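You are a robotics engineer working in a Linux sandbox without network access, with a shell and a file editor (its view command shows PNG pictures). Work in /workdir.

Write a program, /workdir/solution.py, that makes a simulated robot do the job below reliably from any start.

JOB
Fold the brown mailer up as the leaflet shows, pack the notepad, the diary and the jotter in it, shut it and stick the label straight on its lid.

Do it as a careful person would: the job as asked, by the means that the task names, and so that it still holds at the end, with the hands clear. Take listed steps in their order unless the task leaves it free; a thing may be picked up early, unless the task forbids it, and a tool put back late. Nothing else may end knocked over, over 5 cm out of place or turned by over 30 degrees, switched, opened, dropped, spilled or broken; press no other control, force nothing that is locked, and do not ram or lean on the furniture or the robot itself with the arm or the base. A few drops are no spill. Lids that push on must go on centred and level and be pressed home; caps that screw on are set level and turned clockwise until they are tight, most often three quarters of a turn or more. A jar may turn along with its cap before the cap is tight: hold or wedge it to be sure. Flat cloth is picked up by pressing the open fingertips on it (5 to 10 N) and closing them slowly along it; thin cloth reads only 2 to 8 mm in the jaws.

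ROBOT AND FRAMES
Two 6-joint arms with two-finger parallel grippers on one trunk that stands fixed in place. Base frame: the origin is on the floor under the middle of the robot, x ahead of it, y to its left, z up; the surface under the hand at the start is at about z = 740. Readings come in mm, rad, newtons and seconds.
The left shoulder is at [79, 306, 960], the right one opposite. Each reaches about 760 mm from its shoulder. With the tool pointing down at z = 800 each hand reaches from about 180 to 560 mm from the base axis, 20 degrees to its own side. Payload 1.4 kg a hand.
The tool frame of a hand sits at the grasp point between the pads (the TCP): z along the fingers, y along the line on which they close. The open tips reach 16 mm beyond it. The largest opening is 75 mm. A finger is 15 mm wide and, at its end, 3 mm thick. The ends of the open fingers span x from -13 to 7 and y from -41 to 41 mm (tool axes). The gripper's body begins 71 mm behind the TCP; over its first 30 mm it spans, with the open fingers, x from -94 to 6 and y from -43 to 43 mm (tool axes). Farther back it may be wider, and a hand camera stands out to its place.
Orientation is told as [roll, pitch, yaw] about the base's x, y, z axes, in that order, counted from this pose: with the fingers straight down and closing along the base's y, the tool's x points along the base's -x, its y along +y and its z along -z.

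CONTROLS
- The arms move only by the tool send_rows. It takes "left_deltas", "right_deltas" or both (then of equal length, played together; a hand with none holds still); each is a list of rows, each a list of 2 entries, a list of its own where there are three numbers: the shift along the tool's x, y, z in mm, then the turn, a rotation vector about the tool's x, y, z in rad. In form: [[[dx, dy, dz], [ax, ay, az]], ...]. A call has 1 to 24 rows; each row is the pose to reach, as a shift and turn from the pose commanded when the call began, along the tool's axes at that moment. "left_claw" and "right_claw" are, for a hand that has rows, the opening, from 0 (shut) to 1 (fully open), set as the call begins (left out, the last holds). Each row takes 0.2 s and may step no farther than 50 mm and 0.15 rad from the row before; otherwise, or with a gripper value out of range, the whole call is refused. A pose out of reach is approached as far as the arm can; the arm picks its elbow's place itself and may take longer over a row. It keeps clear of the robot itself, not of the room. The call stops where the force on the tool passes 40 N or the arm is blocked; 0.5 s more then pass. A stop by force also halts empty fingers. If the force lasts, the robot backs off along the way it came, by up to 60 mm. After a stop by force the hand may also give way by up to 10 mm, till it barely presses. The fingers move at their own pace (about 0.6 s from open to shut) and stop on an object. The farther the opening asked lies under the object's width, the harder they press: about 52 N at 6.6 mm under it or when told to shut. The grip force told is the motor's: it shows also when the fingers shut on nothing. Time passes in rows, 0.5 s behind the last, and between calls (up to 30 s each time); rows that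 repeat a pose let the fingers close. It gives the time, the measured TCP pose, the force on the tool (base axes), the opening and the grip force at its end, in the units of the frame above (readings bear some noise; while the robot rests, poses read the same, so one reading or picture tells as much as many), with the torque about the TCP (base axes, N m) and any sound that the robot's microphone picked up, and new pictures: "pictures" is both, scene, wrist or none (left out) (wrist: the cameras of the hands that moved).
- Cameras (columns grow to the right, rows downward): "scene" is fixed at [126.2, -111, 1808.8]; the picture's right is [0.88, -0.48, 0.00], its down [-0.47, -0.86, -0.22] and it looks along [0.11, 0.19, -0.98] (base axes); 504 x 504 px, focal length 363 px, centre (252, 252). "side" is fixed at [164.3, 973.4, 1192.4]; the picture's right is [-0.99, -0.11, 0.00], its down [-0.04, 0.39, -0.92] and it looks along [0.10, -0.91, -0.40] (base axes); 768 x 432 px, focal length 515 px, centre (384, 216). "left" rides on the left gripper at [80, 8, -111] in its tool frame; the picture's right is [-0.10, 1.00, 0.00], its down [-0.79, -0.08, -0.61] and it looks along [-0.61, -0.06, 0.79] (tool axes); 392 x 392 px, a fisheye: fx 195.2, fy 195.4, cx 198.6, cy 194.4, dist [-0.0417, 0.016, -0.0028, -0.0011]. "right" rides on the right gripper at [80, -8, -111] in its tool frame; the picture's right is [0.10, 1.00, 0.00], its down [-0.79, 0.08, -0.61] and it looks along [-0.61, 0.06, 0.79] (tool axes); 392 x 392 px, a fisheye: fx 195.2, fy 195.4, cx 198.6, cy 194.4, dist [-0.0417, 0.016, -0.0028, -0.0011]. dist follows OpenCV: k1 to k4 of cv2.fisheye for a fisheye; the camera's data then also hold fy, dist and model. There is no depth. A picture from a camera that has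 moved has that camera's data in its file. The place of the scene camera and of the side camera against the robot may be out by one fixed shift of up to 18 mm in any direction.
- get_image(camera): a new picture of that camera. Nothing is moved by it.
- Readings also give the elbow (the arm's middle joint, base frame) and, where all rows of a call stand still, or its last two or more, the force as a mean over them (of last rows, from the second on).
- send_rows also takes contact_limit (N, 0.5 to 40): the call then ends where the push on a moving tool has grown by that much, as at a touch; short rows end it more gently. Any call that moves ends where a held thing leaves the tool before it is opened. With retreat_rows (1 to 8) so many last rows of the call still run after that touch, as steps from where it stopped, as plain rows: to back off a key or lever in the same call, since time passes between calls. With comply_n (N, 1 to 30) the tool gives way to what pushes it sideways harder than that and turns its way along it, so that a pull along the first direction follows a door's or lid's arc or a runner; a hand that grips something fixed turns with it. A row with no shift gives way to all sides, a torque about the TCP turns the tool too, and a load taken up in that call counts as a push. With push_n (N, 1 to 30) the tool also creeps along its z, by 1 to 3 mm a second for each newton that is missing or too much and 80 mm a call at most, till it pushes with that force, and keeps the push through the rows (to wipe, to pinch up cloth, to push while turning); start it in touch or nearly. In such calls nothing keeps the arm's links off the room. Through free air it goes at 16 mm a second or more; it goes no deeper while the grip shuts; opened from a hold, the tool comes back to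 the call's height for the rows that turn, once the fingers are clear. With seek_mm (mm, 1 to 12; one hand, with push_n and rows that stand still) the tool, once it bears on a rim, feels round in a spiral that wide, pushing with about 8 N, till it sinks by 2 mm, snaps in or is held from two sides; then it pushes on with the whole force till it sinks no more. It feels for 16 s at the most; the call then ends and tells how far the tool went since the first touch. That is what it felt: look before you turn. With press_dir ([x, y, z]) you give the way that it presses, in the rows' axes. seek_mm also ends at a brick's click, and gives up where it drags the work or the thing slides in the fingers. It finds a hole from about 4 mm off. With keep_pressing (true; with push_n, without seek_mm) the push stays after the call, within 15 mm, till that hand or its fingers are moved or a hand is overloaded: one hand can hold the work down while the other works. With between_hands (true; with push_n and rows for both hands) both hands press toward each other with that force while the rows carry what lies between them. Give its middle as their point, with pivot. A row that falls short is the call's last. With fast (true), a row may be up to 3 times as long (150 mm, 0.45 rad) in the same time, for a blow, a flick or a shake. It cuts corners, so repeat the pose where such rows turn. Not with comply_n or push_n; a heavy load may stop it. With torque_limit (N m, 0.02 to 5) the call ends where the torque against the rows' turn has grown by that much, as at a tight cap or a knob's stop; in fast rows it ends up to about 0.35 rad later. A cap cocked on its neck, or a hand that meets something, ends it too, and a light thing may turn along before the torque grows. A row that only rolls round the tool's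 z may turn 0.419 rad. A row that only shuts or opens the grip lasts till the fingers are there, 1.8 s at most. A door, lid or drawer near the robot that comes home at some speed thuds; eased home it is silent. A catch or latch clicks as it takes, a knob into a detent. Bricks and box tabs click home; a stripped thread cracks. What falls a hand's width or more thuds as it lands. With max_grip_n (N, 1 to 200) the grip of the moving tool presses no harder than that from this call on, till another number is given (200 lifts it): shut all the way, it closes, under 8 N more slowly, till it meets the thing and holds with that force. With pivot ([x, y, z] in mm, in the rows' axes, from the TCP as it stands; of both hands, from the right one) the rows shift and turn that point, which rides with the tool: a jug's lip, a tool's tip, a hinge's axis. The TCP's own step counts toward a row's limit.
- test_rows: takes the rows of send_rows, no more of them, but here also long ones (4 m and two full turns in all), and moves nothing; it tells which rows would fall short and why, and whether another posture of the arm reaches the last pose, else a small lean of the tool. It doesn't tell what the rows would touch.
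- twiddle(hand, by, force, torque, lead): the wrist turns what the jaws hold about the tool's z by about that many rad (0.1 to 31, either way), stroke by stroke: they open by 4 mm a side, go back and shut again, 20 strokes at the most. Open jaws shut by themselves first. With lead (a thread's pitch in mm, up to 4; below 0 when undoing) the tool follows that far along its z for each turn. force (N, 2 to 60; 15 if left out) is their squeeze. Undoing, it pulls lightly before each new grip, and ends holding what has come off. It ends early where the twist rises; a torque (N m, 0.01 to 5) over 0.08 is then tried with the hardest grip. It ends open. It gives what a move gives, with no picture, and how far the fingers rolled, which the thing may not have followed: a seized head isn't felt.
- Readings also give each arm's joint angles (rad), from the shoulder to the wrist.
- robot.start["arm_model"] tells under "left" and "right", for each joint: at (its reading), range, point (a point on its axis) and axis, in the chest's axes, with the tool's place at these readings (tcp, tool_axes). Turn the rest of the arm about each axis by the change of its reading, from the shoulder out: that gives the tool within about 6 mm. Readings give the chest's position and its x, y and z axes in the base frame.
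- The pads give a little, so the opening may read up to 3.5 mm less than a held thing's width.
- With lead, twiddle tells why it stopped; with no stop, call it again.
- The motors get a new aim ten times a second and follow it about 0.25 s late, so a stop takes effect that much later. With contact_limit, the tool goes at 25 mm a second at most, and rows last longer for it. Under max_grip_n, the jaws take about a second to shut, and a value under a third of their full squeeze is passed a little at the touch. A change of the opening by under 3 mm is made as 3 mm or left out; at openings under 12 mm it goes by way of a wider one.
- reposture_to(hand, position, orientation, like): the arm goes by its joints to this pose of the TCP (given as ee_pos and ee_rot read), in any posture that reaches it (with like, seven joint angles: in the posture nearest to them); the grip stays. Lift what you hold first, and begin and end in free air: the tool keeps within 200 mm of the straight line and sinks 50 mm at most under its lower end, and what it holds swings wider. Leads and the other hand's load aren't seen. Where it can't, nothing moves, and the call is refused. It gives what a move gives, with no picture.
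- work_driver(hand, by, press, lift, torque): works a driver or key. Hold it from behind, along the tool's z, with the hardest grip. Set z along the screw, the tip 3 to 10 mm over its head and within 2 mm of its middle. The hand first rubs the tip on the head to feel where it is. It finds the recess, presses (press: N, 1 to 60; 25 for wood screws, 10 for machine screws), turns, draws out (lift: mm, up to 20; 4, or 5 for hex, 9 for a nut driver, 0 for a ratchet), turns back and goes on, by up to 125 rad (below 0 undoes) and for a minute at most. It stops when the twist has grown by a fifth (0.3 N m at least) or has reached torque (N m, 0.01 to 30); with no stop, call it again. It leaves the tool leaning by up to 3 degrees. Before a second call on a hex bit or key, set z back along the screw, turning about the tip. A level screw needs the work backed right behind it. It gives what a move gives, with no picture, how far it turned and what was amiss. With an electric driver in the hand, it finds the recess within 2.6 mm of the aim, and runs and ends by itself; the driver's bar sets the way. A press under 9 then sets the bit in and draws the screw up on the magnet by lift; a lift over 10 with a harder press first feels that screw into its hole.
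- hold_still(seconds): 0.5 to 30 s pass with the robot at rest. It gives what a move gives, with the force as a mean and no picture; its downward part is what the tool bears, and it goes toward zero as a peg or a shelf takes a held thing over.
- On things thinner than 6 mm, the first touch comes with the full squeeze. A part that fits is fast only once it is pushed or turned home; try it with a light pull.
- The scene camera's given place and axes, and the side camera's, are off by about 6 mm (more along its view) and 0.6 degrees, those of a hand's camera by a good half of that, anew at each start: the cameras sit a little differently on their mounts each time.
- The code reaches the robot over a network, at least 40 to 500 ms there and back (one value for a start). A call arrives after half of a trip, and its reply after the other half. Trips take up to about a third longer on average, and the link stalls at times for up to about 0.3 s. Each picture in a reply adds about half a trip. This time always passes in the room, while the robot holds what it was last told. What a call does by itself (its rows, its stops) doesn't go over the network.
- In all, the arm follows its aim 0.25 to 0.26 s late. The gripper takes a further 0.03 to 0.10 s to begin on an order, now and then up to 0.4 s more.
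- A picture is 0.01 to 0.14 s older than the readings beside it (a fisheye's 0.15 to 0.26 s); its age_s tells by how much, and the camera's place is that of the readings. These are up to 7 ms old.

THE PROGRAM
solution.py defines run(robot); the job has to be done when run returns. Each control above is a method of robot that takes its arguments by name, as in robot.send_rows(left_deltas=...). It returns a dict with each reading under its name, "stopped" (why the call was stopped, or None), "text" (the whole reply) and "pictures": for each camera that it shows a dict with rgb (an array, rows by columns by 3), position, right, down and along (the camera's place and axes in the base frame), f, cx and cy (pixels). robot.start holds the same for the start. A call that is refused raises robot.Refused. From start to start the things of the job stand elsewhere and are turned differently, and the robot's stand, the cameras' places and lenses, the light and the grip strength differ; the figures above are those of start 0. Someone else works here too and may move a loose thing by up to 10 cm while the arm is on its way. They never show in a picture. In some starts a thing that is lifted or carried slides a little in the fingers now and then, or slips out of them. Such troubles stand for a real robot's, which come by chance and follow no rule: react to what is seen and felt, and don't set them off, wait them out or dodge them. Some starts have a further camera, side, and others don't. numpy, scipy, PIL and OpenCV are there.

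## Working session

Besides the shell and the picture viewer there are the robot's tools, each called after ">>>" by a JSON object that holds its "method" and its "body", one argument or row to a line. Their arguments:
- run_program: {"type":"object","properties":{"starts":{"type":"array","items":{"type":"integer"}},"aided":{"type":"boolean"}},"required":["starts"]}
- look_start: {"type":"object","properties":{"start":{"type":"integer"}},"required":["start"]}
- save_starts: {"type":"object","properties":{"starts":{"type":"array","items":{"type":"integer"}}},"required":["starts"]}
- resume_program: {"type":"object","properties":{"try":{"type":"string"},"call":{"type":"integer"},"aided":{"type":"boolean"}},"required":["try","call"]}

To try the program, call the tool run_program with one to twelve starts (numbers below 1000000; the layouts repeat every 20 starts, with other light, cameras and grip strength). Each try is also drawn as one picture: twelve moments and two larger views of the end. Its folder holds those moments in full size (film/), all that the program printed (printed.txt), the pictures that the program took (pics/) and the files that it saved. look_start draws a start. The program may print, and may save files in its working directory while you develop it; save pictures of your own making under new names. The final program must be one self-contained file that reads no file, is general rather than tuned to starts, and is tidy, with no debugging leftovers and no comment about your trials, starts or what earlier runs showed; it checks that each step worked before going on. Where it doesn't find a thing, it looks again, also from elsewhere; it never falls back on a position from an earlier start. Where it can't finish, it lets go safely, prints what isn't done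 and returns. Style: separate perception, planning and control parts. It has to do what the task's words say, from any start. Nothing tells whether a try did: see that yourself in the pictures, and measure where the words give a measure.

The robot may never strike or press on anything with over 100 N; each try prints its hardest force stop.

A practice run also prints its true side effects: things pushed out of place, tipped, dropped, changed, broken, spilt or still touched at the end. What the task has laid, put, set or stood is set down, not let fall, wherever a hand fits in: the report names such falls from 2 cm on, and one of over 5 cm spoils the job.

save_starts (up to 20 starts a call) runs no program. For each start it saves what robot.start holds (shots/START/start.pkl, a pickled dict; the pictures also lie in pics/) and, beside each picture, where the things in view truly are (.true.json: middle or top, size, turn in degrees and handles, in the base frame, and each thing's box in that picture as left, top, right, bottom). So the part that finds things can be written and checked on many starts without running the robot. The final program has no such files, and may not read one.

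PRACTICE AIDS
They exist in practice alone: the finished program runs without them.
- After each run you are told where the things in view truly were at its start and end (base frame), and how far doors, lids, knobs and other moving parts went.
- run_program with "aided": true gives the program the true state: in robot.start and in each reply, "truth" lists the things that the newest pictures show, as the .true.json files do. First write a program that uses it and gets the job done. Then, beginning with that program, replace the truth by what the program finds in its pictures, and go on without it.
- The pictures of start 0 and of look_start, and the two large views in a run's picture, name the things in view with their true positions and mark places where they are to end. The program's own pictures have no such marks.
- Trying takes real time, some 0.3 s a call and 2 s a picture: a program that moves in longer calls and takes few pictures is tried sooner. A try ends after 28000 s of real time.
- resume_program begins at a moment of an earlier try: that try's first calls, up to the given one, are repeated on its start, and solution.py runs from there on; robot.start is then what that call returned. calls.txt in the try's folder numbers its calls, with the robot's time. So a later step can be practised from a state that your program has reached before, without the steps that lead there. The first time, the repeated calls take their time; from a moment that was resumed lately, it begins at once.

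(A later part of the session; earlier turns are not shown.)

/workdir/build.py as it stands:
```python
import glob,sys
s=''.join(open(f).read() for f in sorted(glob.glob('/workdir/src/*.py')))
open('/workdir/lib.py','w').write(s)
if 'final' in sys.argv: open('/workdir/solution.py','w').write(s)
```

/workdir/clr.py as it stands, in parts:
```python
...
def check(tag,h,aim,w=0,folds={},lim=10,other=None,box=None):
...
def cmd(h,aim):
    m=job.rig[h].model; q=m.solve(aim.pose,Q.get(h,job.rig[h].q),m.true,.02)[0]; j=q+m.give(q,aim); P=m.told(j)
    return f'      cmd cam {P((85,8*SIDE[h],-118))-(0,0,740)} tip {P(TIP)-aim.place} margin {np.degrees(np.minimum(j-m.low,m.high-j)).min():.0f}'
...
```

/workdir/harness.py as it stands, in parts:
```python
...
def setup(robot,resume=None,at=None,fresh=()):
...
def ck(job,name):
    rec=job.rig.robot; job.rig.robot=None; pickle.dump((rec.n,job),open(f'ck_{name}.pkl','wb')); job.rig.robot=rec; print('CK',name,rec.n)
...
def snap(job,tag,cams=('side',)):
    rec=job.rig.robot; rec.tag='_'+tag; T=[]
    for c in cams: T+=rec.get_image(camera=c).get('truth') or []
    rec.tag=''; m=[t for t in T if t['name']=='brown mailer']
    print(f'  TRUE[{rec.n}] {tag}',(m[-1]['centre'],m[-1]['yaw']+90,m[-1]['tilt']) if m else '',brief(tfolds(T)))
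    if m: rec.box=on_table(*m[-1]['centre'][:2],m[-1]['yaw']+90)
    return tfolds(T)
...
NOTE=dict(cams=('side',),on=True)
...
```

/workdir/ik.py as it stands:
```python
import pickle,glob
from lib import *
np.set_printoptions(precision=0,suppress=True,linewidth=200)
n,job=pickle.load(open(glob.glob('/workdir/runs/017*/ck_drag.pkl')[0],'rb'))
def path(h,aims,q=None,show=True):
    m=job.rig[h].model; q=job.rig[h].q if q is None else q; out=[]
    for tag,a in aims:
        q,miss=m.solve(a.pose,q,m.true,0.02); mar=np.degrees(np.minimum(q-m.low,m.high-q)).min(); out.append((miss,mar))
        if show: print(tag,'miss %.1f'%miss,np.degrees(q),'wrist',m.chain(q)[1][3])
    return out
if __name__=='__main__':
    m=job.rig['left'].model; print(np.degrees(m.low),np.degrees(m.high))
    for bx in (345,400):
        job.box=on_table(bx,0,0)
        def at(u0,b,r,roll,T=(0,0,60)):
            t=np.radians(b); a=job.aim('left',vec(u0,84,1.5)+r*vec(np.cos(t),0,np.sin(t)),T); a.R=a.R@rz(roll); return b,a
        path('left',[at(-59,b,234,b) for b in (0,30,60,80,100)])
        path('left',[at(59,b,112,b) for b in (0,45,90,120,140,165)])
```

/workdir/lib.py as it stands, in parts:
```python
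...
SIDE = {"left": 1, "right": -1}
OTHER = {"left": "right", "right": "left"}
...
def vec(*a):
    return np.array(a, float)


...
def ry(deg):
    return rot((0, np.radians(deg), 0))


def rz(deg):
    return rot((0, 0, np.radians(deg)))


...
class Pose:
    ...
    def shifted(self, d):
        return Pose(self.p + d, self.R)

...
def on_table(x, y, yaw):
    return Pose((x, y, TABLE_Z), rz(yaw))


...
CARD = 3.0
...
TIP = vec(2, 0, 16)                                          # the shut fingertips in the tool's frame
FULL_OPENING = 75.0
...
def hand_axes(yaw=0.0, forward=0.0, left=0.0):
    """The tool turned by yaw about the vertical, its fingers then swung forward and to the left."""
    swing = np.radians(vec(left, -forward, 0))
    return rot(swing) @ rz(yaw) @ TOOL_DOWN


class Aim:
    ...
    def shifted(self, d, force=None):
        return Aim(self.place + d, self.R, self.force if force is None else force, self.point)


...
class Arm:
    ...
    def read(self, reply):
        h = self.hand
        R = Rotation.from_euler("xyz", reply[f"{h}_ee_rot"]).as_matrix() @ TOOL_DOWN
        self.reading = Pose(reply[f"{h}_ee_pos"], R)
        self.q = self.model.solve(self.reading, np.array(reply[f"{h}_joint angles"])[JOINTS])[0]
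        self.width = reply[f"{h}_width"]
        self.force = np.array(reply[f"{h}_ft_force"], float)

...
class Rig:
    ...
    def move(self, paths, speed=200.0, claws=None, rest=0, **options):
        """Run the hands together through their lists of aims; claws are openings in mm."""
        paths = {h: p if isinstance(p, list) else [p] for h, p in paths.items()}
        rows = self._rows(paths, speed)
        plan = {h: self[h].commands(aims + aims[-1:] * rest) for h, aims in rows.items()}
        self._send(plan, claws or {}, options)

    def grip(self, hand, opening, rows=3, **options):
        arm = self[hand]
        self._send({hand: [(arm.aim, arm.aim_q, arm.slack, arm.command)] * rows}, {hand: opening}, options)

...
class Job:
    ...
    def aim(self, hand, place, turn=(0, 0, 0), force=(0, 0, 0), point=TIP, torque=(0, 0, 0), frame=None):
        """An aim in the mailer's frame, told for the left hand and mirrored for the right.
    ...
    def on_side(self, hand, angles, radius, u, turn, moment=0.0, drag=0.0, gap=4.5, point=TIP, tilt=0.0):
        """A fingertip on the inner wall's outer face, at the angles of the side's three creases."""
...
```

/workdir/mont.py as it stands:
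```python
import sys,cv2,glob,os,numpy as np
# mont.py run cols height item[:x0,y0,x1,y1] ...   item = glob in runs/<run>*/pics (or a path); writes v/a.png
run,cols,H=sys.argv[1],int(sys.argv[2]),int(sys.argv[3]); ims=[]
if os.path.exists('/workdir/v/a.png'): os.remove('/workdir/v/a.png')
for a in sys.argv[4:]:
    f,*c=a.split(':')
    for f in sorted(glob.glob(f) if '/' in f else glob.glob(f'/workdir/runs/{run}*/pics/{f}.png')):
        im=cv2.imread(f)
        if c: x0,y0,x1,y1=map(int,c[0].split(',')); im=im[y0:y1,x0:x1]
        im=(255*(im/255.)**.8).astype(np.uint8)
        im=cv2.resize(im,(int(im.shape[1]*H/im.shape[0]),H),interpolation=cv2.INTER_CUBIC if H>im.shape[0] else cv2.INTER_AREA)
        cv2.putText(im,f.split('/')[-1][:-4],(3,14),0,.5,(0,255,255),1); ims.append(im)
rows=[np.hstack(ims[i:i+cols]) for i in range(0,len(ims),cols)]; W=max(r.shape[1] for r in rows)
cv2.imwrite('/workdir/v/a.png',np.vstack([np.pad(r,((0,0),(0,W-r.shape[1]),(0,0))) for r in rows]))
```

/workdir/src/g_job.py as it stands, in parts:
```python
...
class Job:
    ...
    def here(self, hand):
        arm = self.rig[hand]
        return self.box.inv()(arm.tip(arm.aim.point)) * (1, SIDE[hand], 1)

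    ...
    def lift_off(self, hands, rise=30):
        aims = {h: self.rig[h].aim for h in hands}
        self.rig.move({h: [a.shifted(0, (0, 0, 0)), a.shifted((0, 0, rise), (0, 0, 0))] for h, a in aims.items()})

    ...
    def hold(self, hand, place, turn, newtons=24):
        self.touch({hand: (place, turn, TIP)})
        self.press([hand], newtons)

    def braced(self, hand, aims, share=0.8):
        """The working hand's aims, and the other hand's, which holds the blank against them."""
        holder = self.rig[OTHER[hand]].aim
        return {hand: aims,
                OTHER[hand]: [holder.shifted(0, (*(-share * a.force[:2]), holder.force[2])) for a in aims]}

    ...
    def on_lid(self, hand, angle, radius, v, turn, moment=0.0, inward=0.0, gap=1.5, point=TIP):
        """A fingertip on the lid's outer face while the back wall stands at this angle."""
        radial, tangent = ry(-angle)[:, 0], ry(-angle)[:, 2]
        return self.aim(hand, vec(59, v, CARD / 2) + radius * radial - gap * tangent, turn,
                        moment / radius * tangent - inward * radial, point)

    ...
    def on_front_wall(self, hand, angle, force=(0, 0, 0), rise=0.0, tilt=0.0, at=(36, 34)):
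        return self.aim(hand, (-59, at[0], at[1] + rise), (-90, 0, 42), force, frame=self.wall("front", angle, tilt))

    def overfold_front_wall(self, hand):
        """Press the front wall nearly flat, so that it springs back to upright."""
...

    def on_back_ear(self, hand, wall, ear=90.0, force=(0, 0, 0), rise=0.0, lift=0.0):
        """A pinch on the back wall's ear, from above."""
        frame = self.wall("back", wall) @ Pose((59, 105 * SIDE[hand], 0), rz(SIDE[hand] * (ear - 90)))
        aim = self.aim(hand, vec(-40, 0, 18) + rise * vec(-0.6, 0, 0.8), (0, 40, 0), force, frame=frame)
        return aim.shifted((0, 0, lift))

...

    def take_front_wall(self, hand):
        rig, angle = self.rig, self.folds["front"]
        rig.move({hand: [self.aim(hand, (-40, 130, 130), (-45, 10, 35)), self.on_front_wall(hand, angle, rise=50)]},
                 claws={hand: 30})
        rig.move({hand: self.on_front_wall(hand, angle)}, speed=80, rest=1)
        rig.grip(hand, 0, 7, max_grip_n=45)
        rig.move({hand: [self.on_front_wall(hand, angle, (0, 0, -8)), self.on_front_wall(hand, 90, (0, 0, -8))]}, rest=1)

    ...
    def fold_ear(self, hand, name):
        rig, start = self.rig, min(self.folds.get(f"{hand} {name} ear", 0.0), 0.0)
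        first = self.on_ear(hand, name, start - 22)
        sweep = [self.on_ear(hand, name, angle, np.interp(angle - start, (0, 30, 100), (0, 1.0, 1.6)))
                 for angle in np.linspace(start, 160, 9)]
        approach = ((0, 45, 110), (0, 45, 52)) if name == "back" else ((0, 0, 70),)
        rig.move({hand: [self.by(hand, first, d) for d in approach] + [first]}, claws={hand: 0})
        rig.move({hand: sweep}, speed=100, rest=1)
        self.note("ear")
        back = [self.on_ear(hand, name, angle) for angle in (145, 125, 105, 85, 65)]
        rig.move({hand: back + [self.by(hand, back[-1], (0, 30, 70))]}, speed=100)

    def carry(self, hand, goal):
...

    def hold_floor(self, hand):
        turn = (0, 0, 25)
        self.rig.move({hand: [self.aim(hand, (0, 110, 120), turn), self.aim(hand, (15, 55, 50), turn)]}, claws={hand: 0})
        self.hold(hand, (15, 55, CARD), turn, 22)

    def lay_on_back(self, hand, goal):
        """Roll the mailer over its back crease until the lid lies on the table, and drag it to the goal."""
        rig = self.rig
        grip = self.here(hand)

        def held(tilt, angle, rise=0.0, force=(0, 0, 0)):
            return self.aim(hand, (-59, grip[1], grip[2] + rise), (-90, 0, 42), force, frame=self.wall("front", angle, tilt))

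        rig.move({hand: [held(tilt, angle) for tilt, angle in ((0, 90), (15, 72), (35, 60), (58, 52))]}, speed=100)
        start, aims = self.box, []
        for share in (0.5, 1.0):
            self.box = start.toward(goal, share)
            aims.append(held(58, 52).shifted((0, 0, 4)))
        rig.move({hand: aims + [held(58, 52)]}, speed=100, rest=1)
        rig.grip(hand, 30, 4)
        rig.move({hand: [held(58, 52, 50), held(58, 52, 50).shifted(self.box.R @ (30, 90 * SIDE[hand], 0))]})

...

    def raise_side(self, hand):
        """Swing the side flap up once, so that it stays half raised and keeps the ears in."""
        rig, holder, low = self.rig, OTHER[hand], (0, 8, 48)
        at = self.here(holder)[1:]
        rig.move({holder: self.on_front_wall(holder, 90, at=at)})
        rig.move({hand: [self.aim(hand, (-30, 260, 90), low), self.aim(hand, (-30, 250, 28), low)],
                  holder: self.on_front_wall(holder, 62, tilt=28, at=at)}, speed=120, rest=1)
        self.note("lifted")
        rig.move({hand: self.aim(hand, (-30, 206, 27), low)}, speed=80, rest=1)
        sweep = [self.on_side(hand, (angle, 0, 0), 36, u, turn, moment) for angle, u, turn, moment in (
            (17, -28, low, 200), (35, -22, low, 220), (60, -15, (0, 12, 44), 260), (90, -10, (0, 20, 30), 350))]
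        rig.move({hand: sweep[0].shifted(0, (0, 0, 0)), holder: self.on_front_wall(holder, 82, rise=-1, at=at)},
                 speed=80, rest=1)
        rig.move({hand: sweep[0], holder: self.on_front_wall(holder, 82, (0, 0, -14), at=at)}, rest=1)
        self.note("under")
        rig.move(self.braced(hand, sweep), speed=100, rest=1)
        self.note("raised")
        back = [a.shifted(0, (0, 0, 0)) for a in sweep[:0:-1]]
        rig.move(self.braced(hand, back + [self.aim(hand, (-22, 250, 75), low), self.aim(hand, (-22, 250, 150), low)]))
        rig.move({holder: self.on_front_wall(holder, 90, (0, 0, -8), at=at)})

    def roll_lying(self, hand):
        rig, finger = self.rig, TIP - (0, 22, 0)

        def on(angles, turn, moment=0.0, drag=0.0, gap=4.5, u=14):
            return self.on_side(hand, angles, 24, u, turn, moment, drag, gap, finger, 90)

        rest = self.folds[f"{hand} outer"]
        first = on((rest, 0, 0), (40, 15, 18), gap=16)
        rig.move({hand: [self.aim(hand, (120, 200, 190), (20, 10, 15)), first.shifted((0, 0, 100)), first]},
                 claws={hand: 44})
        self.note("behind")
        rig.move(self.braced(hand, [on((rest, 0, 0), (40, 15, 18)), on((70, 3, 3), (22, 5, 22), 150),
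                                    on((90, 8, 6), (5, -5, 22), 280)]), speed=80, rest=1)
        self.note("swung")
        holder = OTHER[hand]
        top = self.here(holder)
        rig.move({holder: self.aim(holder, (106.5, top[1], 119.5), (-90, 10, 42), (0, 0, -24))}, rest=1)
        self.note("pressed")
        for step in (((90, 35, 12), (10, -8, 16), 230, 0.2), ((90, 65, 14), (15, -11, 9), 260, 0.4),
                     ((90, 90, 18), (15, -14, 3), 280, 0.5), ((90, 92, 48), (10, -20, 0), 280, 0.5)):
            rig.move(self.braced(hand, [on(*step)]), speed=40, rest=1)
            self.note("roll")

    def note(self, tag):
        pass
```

View /workdir/v/a.png

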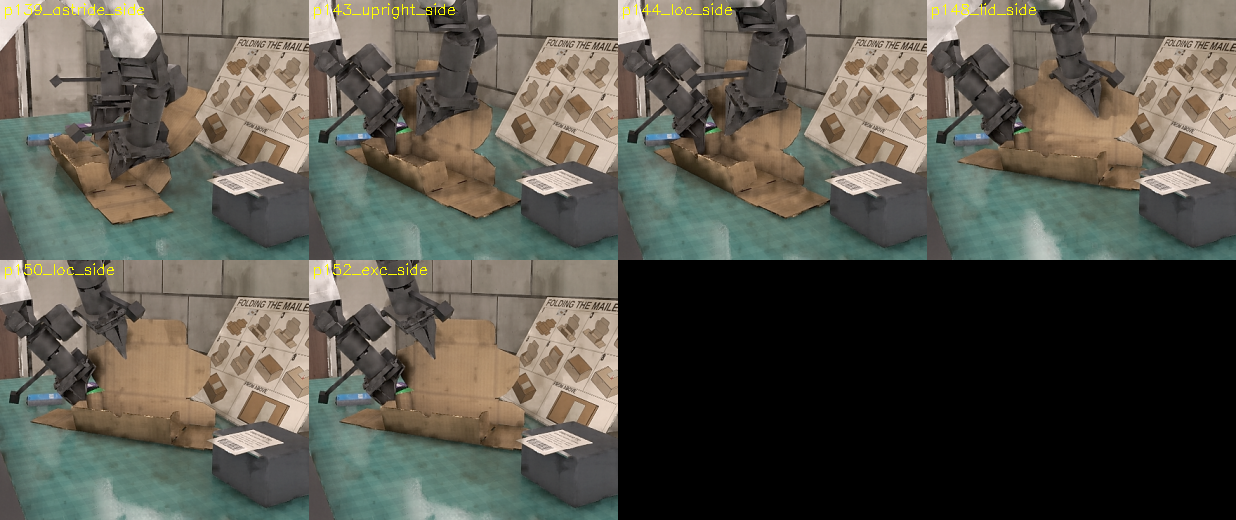

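```bash
cd /workdir
cat > t24.py <<'E'
from clr import *
L,R='left','right'
F={'front':90,'back':90,'lid':0,'left wing':8,'left front ear':90,'left back ear':0,'right back ear':88,'right front ear':90}
def lid(wall,r,v,t,lean=None,force=(0,0,0),out=0):
    lean=wall if lean is None else lean
    p=job.aim(L,vec(59,v+out,1.5)+r*ry(-wall)[:,0]+(0,0,out*.3),force=force)
    p.R=job.box.R@ry(90-lean)@hand_axes(-90,0,-t); return p
for box in ((385,20,0),(405,55,0),(385,150,0)):
  job.box=on_table(*box); print(box)
  for t,r,v in ((62,100,80),(70,80,85)):
    for wall,lean,w,out in ((55,55,60,85),(55,55,60,0),(55,70,75,0),(90,90,3,0),(90,80,3,0)):
      a=lid(wall,r,v,t,lean,(0,0,-18*(wall>85)),out)
      o=check(f' t{t} {wall} {lean} {out}',L,a,w,dict(F,back=wall,lid=0 if wall<85 else lean-90),lim=12 if w>5 else 0)
    print(cmd(L,a))
job.box=on_table(405,55,0)
for name,yaw,fw in (('y0',0,30),('y30',30,25),('y-60',-60,25)):
  print(name)
  for ang,r,inw,k in (((17,0,0),36,48,.3),((60,0,0),30,46,.7),((88,0,0),24,42,1),((90,50,14),24,25,1),((90,90,25),24,12,1),((90,90,50),24,0,1),((90,90,85),30,-10,1)):
    G=dict(F,**dict(zip(('right outer','right top','right inner'),ang)))
    check(f'  {ang}',R,job.on_side(R,ang,r,-15,(yaw,fw*k,inw)),0,G,lim=12)
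E
python3 t24.py | sed -e 's/f[+-]\/R[iot]:-\?[0-9]*//g'
```

```text
(385, 20, 0)
 t62 55 55 85 l MISS 186 J4:1 
 t62 55 55 0 l MISS 87 J4:1 plate/Lw:5
 t62 55 70 0 l  J4:19 f+/tuck:9 plate/Lw:5
 t62 90 90 0 l  J5:26 f-/Lw:-1
 t62 90 80 0 l  J5:25 f+/lid:-1 f+/Lw:-1
      cmd cam [421. 290.  54.] tip [-30.  33. -69.] margin 37
 t70 55 55 85 l MISS 124 J4:1 
 t70 55 55 0 l MISS 3 J4:1 plate/Lw:6 cam/table:6
 t70 55 70 0 l  J5:16 plate/Lw:6 cam/table:6
 t70 90 90 0 l  J5:18 f-/Lw:-1
 t70 90 80 0 l  J5:17 f+/Lw:-1 f-/Lw:-1
      cmd cam [414. 294.  12.] tip [-31.  31. -72.] margin 30
(405, 55, 0)
 t62 55 55 85 l MISS 195 J4:5 
 t62 55 55 0 l MISS 85 J3:1 f-/lid:-1 f-/tuck:0 f-/Lw:-1 plate/Lw:3
 t62 55 70 0 l MISS 3 J4:1 f+/tuck:10 plate/Lw:5
 t62 90 90 0 l  J5:25 f-/Lw:-1
 t62 90 80 0 l  J5:25 f+/lid:-1 f+/Lw:-1
      cmd cam [448. 322.  52.] tip [-27.  31. -69.] margin 34
 t70 55 55 85 l MISS 163 J4:1 
 t70 55 55 0 l MISS 43 J4:1 f-/lid:4 f-/Lw:-1 plate/Lw:2 cam/table:-16
 t70 55 70 0 l  J4:8 plate/Lw:6 cam/table:6
 t70 90 90 0 l  J5:17 f-/Lw:-1
 t70 90 80 0 l  J5:17 f+/Lw:-1 f-/Lw:-1
      cmd cam [442. 326.   9.] tip [-29.  29. -72.] margin 29
(385, 150, 0)
 t62 55 55 85 l MISS 195 J4:1 
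 t62 55 55 0 l MISS 107 J4:1 f-/lid:4 f-/tuck:5 f-/Lw:8
 t62 55 70 0 l MISS 129 J4:1 f-/lid:4 f-/tuck:10 f-/Lw:-1
 t62 90 90 0 l  J6:7 f-/Lw:-1
 t62 90 80 0 l  J4:8 f+/lid:-1 f+/Lw:-1
      cmd cam [447. 410.  53.] tip [-15.  23. -59.] margin 9
 t70 55 55 85 l MISS 222 J4:1 
 t70 55 55 0 l MISS 183 J3:1 f-/Lw:7 cam/table:-11
 t70 55 70 0 l MISS 119 J4:1 f-/Lw:-0 plate/Lw:11 cam/table:3
 t70 90 90 0 l MISS 27 J6:1 f+/lid:-1 f+/Lw:-1 f-/Lw:-1
 t70 90 80 0 l MISS 10 J4:1 f+/lid:-0 f+/Lw:-1 f-/Lw:-1
      cmd cam [439. 411.   9.] tip [-17.  20. -60.] margin 0
y0
  (17, 0, 0) r  J5:42  
  (60, 0, 0) r  J3:45  
  (88, 0, 0) r  J3:39  
  (90, 50, 14) r  J3:51 
  (90, 90, 25) r  J3:60  
  (90, 90, 50) r  J4:66   
  (90, 90, 85) r  J4:58 f+/Rfe:12   f-/Rfe:3   
y30
  (17, 0, 0) r  J5:41  
  (60, 0, 0) r  J3:47  
  (88, 0, 0) r  J3:42  
  (90, 50, 14) r  J3:52 
  (90, 90, 25) r  J6:52  
  (90, 90, 50) r  J6:50     
  (90, 90, 85) r  J6:48 f+/Rfe:7    f-/Rfe:0   
y-60
  (17, 0, 0) r  J5:43  
  (60, 0, 0) r  J3:44  
  (88, 0, 0) r  J3:42  
  (90, 50, 14) r  J3:57 
  (90, 90, 25) r  J3:68  
  (90, 90, 50) r  J4:57   
  (90, 90, 85) r  J4:49 f+/front:10 f+/Rfe:9   f-/Rfe:6   
```

```bash
cd /workdir; python3 - <<'E'
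s=open('src/g_job.py').read()
a=s.index('    def on_back_ear'); b=s.index('    def take_front_wall')
s=s[:a]+'''    def astride_lid(self, hand, angle, radius, v, opening, force=(0, 0, 0)):
        """The fork about the lid's side edge, its rear finger at the lid's outer face."""
        aim = self.on_lid(hand, angle, radius, v, (0, 0, 62), point=TIP + (0, opening / 2, 0))
        aim.R = aim.R @ rz(SIDE[hand] * min(angle, 90))
        aim.force = self.box.R @ force
        return aim

    def take_lid(self, hand):
        """Pinch the lid from the side and hold the back wall upright by it."""
        rig, start = self.rig, self.folds["back"] - 9
        rig.move({hand: [self.aim(hand, (60, 200, 170), (-30, 0, 50)), self.astride_lid(hand, start, 122, 175, 75)]},
                 claws={hand: FULL_OPENING})
        rig.move({hand: self.astride_lid(hand, start, 120, 80, 75)}, speed=100)
        self.note("astride")
        rig.move(self.braced(hand, [self.astride_lid(hand, angle, 108, 80, 75, push * ry(-angle)[:, 2])
                                    for angle, push in ((start + 12, 0.5), (75, 2), (90, 3))]), speed=100)
        rig.move({hand: [self.astride_lid(hand, 90, 108, 80, opening, (-3, 0, 0)) for opening in (50, 25, 3)]},
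                 claws={hand: 0}, rest=4, max_grip_n=200)
        self.note("pinched")
        rig.move({hand: self.astride_lid(hand, 90, 108, 80, 3, (-4, 0, -20))}, rest=1)
        self.note("pressed")

'''+s[b:]
a=s.index('    def raise_side'); b=s.index('    def roll_lying')
s=s[:a]+'''    def raise_side(self, hand):
        """Swing the side flap up once, so that it stays half raised and keeps the ears in."""
        rig, holder, low = self.rig, OTHER[hand], (0, 8, 45)
        at = self.here(holder)[1:]
        rig.move({holder: self.on_front_wall(holder, 90, at=at)})
        rig.move({hand: [self.aim(hand, (-30, 245, 130), low), self.aim(hand, (-30, 245, 48), low)],
                  holder: self.on_front_wall(holder, 90, (0, 0, 1), rise=75, at=at)}, speed=120, rest=1)
        self.note("lifted")
        rig.move({hand: self.aim(hand, (-30, 196, 46), low)}, speed=80)
        sweep = [self.on_side(hand, (angle, 0, 0), 34, u, turn, moment) for angle, u, turn, moment in (
            (30, -28, low, 200), (45, -24, low, 220), (65, -20, (0, 14, 44), 260), (88, -15, (0, 20, 35), 330))]
        rig.move({hand: sweep[0], holder: self.on_front_wall(holder, 90, rise=-1, at=at)}, speed=80)
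        rig.move({hand: sweep[0], holder: self.on_front_wall(holder, 90, (0, 0, -18), at=at)}, rest=1)
        self.note("under")
        rig.move(self.braced(hand, sweep), speed=100, rest=1)
        self.note("raised")
        back = [a.shifted(0, (0, 0, 0)) for a in sweep[:0:-1]]
        rig.move(self.braced(hand, back + [self.aim(hand, (-22, 235, 85), low), self.aim(hand, (-22, 220, 170), low)]))

    def let_go(self, hand, opening=30, back=60):
        """Stop pressing, open the fingers and draw them back along themselves."""
        rig = self.rig
        rig.move({hand: rig[hand].aim.shifted(0, (0, 0, 0))}, rest=1)
        rig.grip(hand, opening)
        rig.move({hand: rig[hand].aim.shifted(-back * rig[hand].aim.R[:, 2])})

'''+s[b:]
a=s.index('    def hold_floor'); b=s.index('    def lay_on_back')
s=s[:a]+'''    def hold_floor(self, hand):
        turn = (-90, 20, 25)
        self.rig.move({hand: [self.aim(hand, (-10, 110, 150), turn), self.aim(hand, (-8, 10, 100), turn)]}, claws={hand: 0})
        self.hold(hand, (-8, 10, CARD), turn, 20)

'''+s[b:]
s=s.replace("for angle in np.linspace(start, 160, 9)]","for angle in np.linspace(start, 168 if name == 'back' else 160, 9)]")
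open('src/g_job.py','w').write(s)
E
python3 build.py
cat > solution.py <<'E'
import sys
sys.path.insert(0,'/workdir')
from harness import *
@guard
def run(robot):
    job,rec=setup(robot,('037','carried')); rig=job.rig
    A=job.aim; here=job.here; L,R='left','right'
    NOTE['on']=False
    job.carry(R,on_table(380,75,8)); job.locate()
    job.overfold_front_wall(R); job.locate(); ck(job,'front')
    rig.move({R:A(R,(-100,90,100),(20,0,15))})
    job.fold_ear(R,'front')
    job.fold_ear(R,'back'); job.locate(); ck(job,'rears')
    NOTE['on']=True
    job.lift_off([L],90); rig.move({R:A(R,(0,220,150),(0,10,40))})
    job.take_front_wall(L); job.locate(); ck(job,'pinch')
    job.raise_side(R); job.locate(); ck(job,'flap')
    job.let_go(L); rig.move({L:A(L,(-30,180,170),(-45,10,40))})
    job.hold_floor(R); job.locate(); ck(job,'floor')
    job.take_lid(L); job.lift_off([R],120); job.locate(); ck(job,'lid')
    snap(job,'end',('side','left','right','scene'))
E
```

```text
(no output)
```

>>> {"method": "resume_program", "body": {
  "try": "runs/037_start15",
  "call": 88,
  "aided": true
}}

```text
start 15: the program ran to its end; ended at 250 s after 67 calls; force stops 0; side effects: order box lid is still touched; order box left dust is still touched; picture: runs/069_start15/film.png
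truly, at the start (base frame, mm): brown mailer middle [322.0, -11.0, 741.0], turned -82.0 degrees; notepad middle [342.0, 322.0, 748.0], turned -13.0 degrees; brown mailer inside top [326.0, -10.0, 743.0], turned -82.0 degrees; diary middle [472.0, 390.0, 748.0], turned 6.0 degrees; jotter middle [472.0, 270.0, 748.0], turned -127.0 degrees; label middle [506.0, -268.0, 815.0], turned -88.0 degrees; brown mailer front wall middle [235.0, -23.0, 741.0], turned to 0.0 degrees (shut 90.0, open 0.0); brown mailer left inner wall middle [295.0, 189.0, 741.0], turned to 0.0 degrees (shut 90.0, open 0.0); brown mailer right front ear middle [254.0, -153.0, 741.0], turned to -0.0 degrees (shut 90.0, open 0.0); brown mailer right outer wall middle [341.0, -147.0, 741.0], turned to 0.0 degrees (shut 90.0, open 0.0); brown mailer left wall top middle [299.0, 157.0, 741.0], turned to 0.0 degrees (shut 90.0, open 0.0); brown mailer left back ear middle [390.0, 131.0, 741.0], turned to 0.0 degrees (shut 90.0, open 0.0); brown mailer left front ear middle [219.0, 107.0, 741.0], turned to -0.0 degrees (shut 90.0, open 0.0); brown mailer back wall middle [410.0, 1.0, 741.0], turned to -0.0 degrees (shut 90.0, open 0.0); brown mailer left outer wall middle [304.0, 125.0, 741.0], turned to 0.0 degrees (shut 90.0, open 0.0); brown mailer right wall top middle [345.0, -179.0, 741.0], turned to 0.0 degrees (shut 90.0, open 0.0)
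truly, at the end (base frame, mm): brown mailer middle [374.0, 74.0, 742.0], turned -84.0 degrees; notepad middle [326.0, 339.0, 748.0], turned -10.0 degrees; brown mailer inside top [378.0, 74.0, 743.0], turned -84.0 degrees; diary middle [472.0, 390.0, 748.0], turned 6.0 degrees; jotter middle [480.0, 284.0, 748.0], turned -135.0 degrees; label middle [506.0, -268.0, 815.0], turned -88.0 degrees; brown mailer left lid wing middle [415.0, 197.0, 858.0], turned to 3.4 degrees (shut 90.0, open 0.0); brown mailer lid middle [429.0, 80.0, 857.0], turned to -2.5 degrees (shut 90.0, open 0.0); brown mailer tuck flap middle [428.0, 80.0, 940.0], turned to -1.1 degrees (shut 90.0, open 0.0); brown mailer left back ear middle [417.0, 210.0, 769.0], turned to 0.2 degrees (shut 90.0, open 0.0); brown mailer front wall middle [312.0, 67.0, 770.0], turned to 83.6 degrees (shut 90.0, open 0.0); brown mailer right lid wing middle [441.0, -38.0, 858.0], turned to 0.2 degrees (shut 90.0, open 0.0); brown mailer back wall middle [431.0, 80.0, 771.0], turned to 93.2 degrees (shut 90.0, open 0.0); brown mailer left outer wall middle [359.0, 210.0, 742.0], turned to 0.4 degrees (shut 90.0, open 0.0); brown mailer right front ear middle [349.0, -35.0, 772.0], turned to 88.9 degrees (shut 90.0, open 0.0); brown mailer left wall top middle [356.0, 243.0, 742.0], turned to 0.6 degrees (shut 90.0, open 0.0)
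truly, parts that move: brown mailer front wall turns from 90 (shut) to 0 (open) degrees: 0 at the start, 0 to 161.6 on the way, 83.6 at the end; brown mailer left inner wall turns from 90 (shut) to 0 (open) degrees: 0 at the start, -0.1 to 0.8 on the way, 0.8 at the end; brown mailer right front ear turns from 90 (shut) to 0 (open) degrees: -0 at the start, -78.9 to 171 on the way, 88.9 at the end; brown mailer right outer wall turns from 90 (shut) to 0 (open) degrees: 0 at the start, 0 to 2.5 on the way, 0.4 at the end; brown mailer left wall top turns from 90 (shut) to 0 (open) degrees: 0 at the start, -0.1 to 0.7 on the way, 0.6 at the end; brown mailer left back ear turns from 90 (shut) to 0 (open) degrees: 0 at the start, 0 to 0.2 on the way, 0.2 at the end; brown mailer left front ear turns from 90 (shut) to 0 (open) degrees: -0 at the start, -78.9 to -0 on the way, -36 at the end; brown mailer back wall turns from 90 (shut) to 0 (open) degrees: -0 at the start, -0 to 99.9 on the way, 93.2 at the end
```

```bash
cd /workdir; cat runs/069*/log.txt; python3 mont.py 069 4 260 'p1[1-9]*_side:200,60,640,430'
```

```text
resumed at 88 off 0.2
  TRUE[91] loc [385.2  70.9   0.4] ypr [ 6.6 -0.  -0. ] back=59 front=89 Lw=13 Rfe=1 | ~Lo=2 Lt=-5
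  TRUE[101] loc [385.6  71.3   0.5] ypr [6.8 0.  0.1] back=59 front=89 Lfe=-40 Lw=13 Rfe=-40 | ~
CK front 101
  TRUE[110] loc [385.7  72.5   0.5] ypr [ 6.9 -0.  -0. ] back=48 front=82 Lfe=-40 Rbe=-2 | ~Lw=13 Rfe=-40
CK rears 110
  TRUE[118] loc [379.2  70.9   0.4] ypr [ 6.5 -0.1  0.1] back=50 front=89 Lfe=-36 Rfe=89 | ~Lw=13 Rbe=-2 Ro=1
CK pinch 118
 [120] lifted l [-59.1  39.2 107.1] e[-0.1  0.8  0.4] r0 F[-0.9 -0.1 -2.5] w2 | r [ -31.4 -245.    47.2] e[-1.4  0.  -0.8] r0 F[ 0.4 -0.   1.6] w0
  TRUE[121] lifted [359.7  70.6  39.3] ypr [ 6.1 37.9 -0. ] back=50 front=52 Lfe=-36 Rbe=-2 Rfe=89 | ~Lw=13
 [124] under l [-59.8  42.4  30.3] e[-0.8  4.1 -1.4] r1 F[ 1.6  1.5 19.2] w2 | r [ -23.9 -199.3   46.4] e[ 4.1 -3.1 -0.7] r1 F[-1.9 -1.5 -1.5] w0
  TRUE[125] under [374.   73.3   1.2] ypr [ 6.4 -0.8 -0. ] back=50 front=90 Lfe=-36 Lt=1 Rfe=89 Ri=14 Ro=2 Rt=37 | ~Lw=13
 [126] raised l [-59.2  41.4  30.8] e[-0.2  3.1 -0.9] r0 F[-1.4  4.4 19.1] w2 | r [ -18.6 -103.4  106.5] e[-3.6 12.8  6.2] r3 F[ 1.8 -0.7 -2.1] w0
  TRUE[127] raised [374.1  73.3   0.5] ypr [ 6.4 -0.1  0. ] back=50 front=90 Lfe=-36 Lt=1 Rfe=89 Ri=-1 Rt=24 | ~Lw=13
  TRUE[130] loc [374.1  73.4   0.5] ypr [ 6.4 -0.1  0. ] back=50 front=89 Lfe=-36 Li=1 Rfe=89 Ri=-1 Rt=24 | ~Lw=13
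CK flap 130
  TRUE[140] loc [374.6  73.5   0.5] ypr [ 6.3 -0.  -0. ] back=51 front=84 Lfe=-36 Rfe=89 Rt=24 | ~Li=1 Lw=13 Ri=-1
CK floor 140
 [142] astride l [149.1  80.1  78.3] e[-0.5  0.1 -1.9] r0 F[ 7.4  1.7 -1.9] w75 | r [-11.6 -12.8   0.3] e[-2.6 -3.6 -3.2] r1 F[ 0.2 -1.  17.4] w0
  TRUE[143] astride [374.7  73.5   0.5] ypr [ 6.3 -0.1 -0.1] back=51 front=84 Lfe=-36 Lw=13 Rfe=89 | ~Li=1 Ri=-1 Rt=24
 [145] pinched l [ 60.9  80.5 112.8] e[0.4 0.5 3.3] r1 F[-2.4 -0.6  3.9] w2 | r [ -9.7 -13.8   0.4] e[-0.6 -4.7 -3.1] r1 F[-1.9 -2.  16.1] w0
  TRUE[146] pinched [374.4  73.7   0.6] ypr [ 6.4 -0.1 -0. ] back=93 front=84 Lw=3 lid=-2 Rfe=89 tuck=-1 | ~Lfe=-36 Li=1 Ri=-1 Rt=24
 [147] pressed l [ 57.4  82.6 107.5] e[-3.1  2.6 -2. ] r2 F[-1.  -1.  23.6] w2 | r [ -9.4 -13.7   0.4] e[-0.4 -4.6 -3.1] r1 F[-1.9 -0.8 16. ] w0
  TRUE[148] pressed [374.4  73.7   0.6] ypr [ 6.4 -0.1 -0. ] back=93 front=84 Lw=3 lid=-2 Rfe=89 tuck=-1 | ~Lfe=-36 Li=1 Ri=-1 Rt=24
  TRUE[151] loc [373.9  73.8   0.7] ypr [ 6.1 -0.  -0. ] back=93 front=84 Lw=3 lid=-2 Rfe=89 tuck=-1 | ~Lfe=-36 Li=1 Ri=-1 Rt=24
CK lid 151
  TRUE[155] end ([374.0, 74.0, 742.0], 6.0, 0) back=93 front=84 Lw=3 lid=-2 Rfe=89 tuck=-1
```

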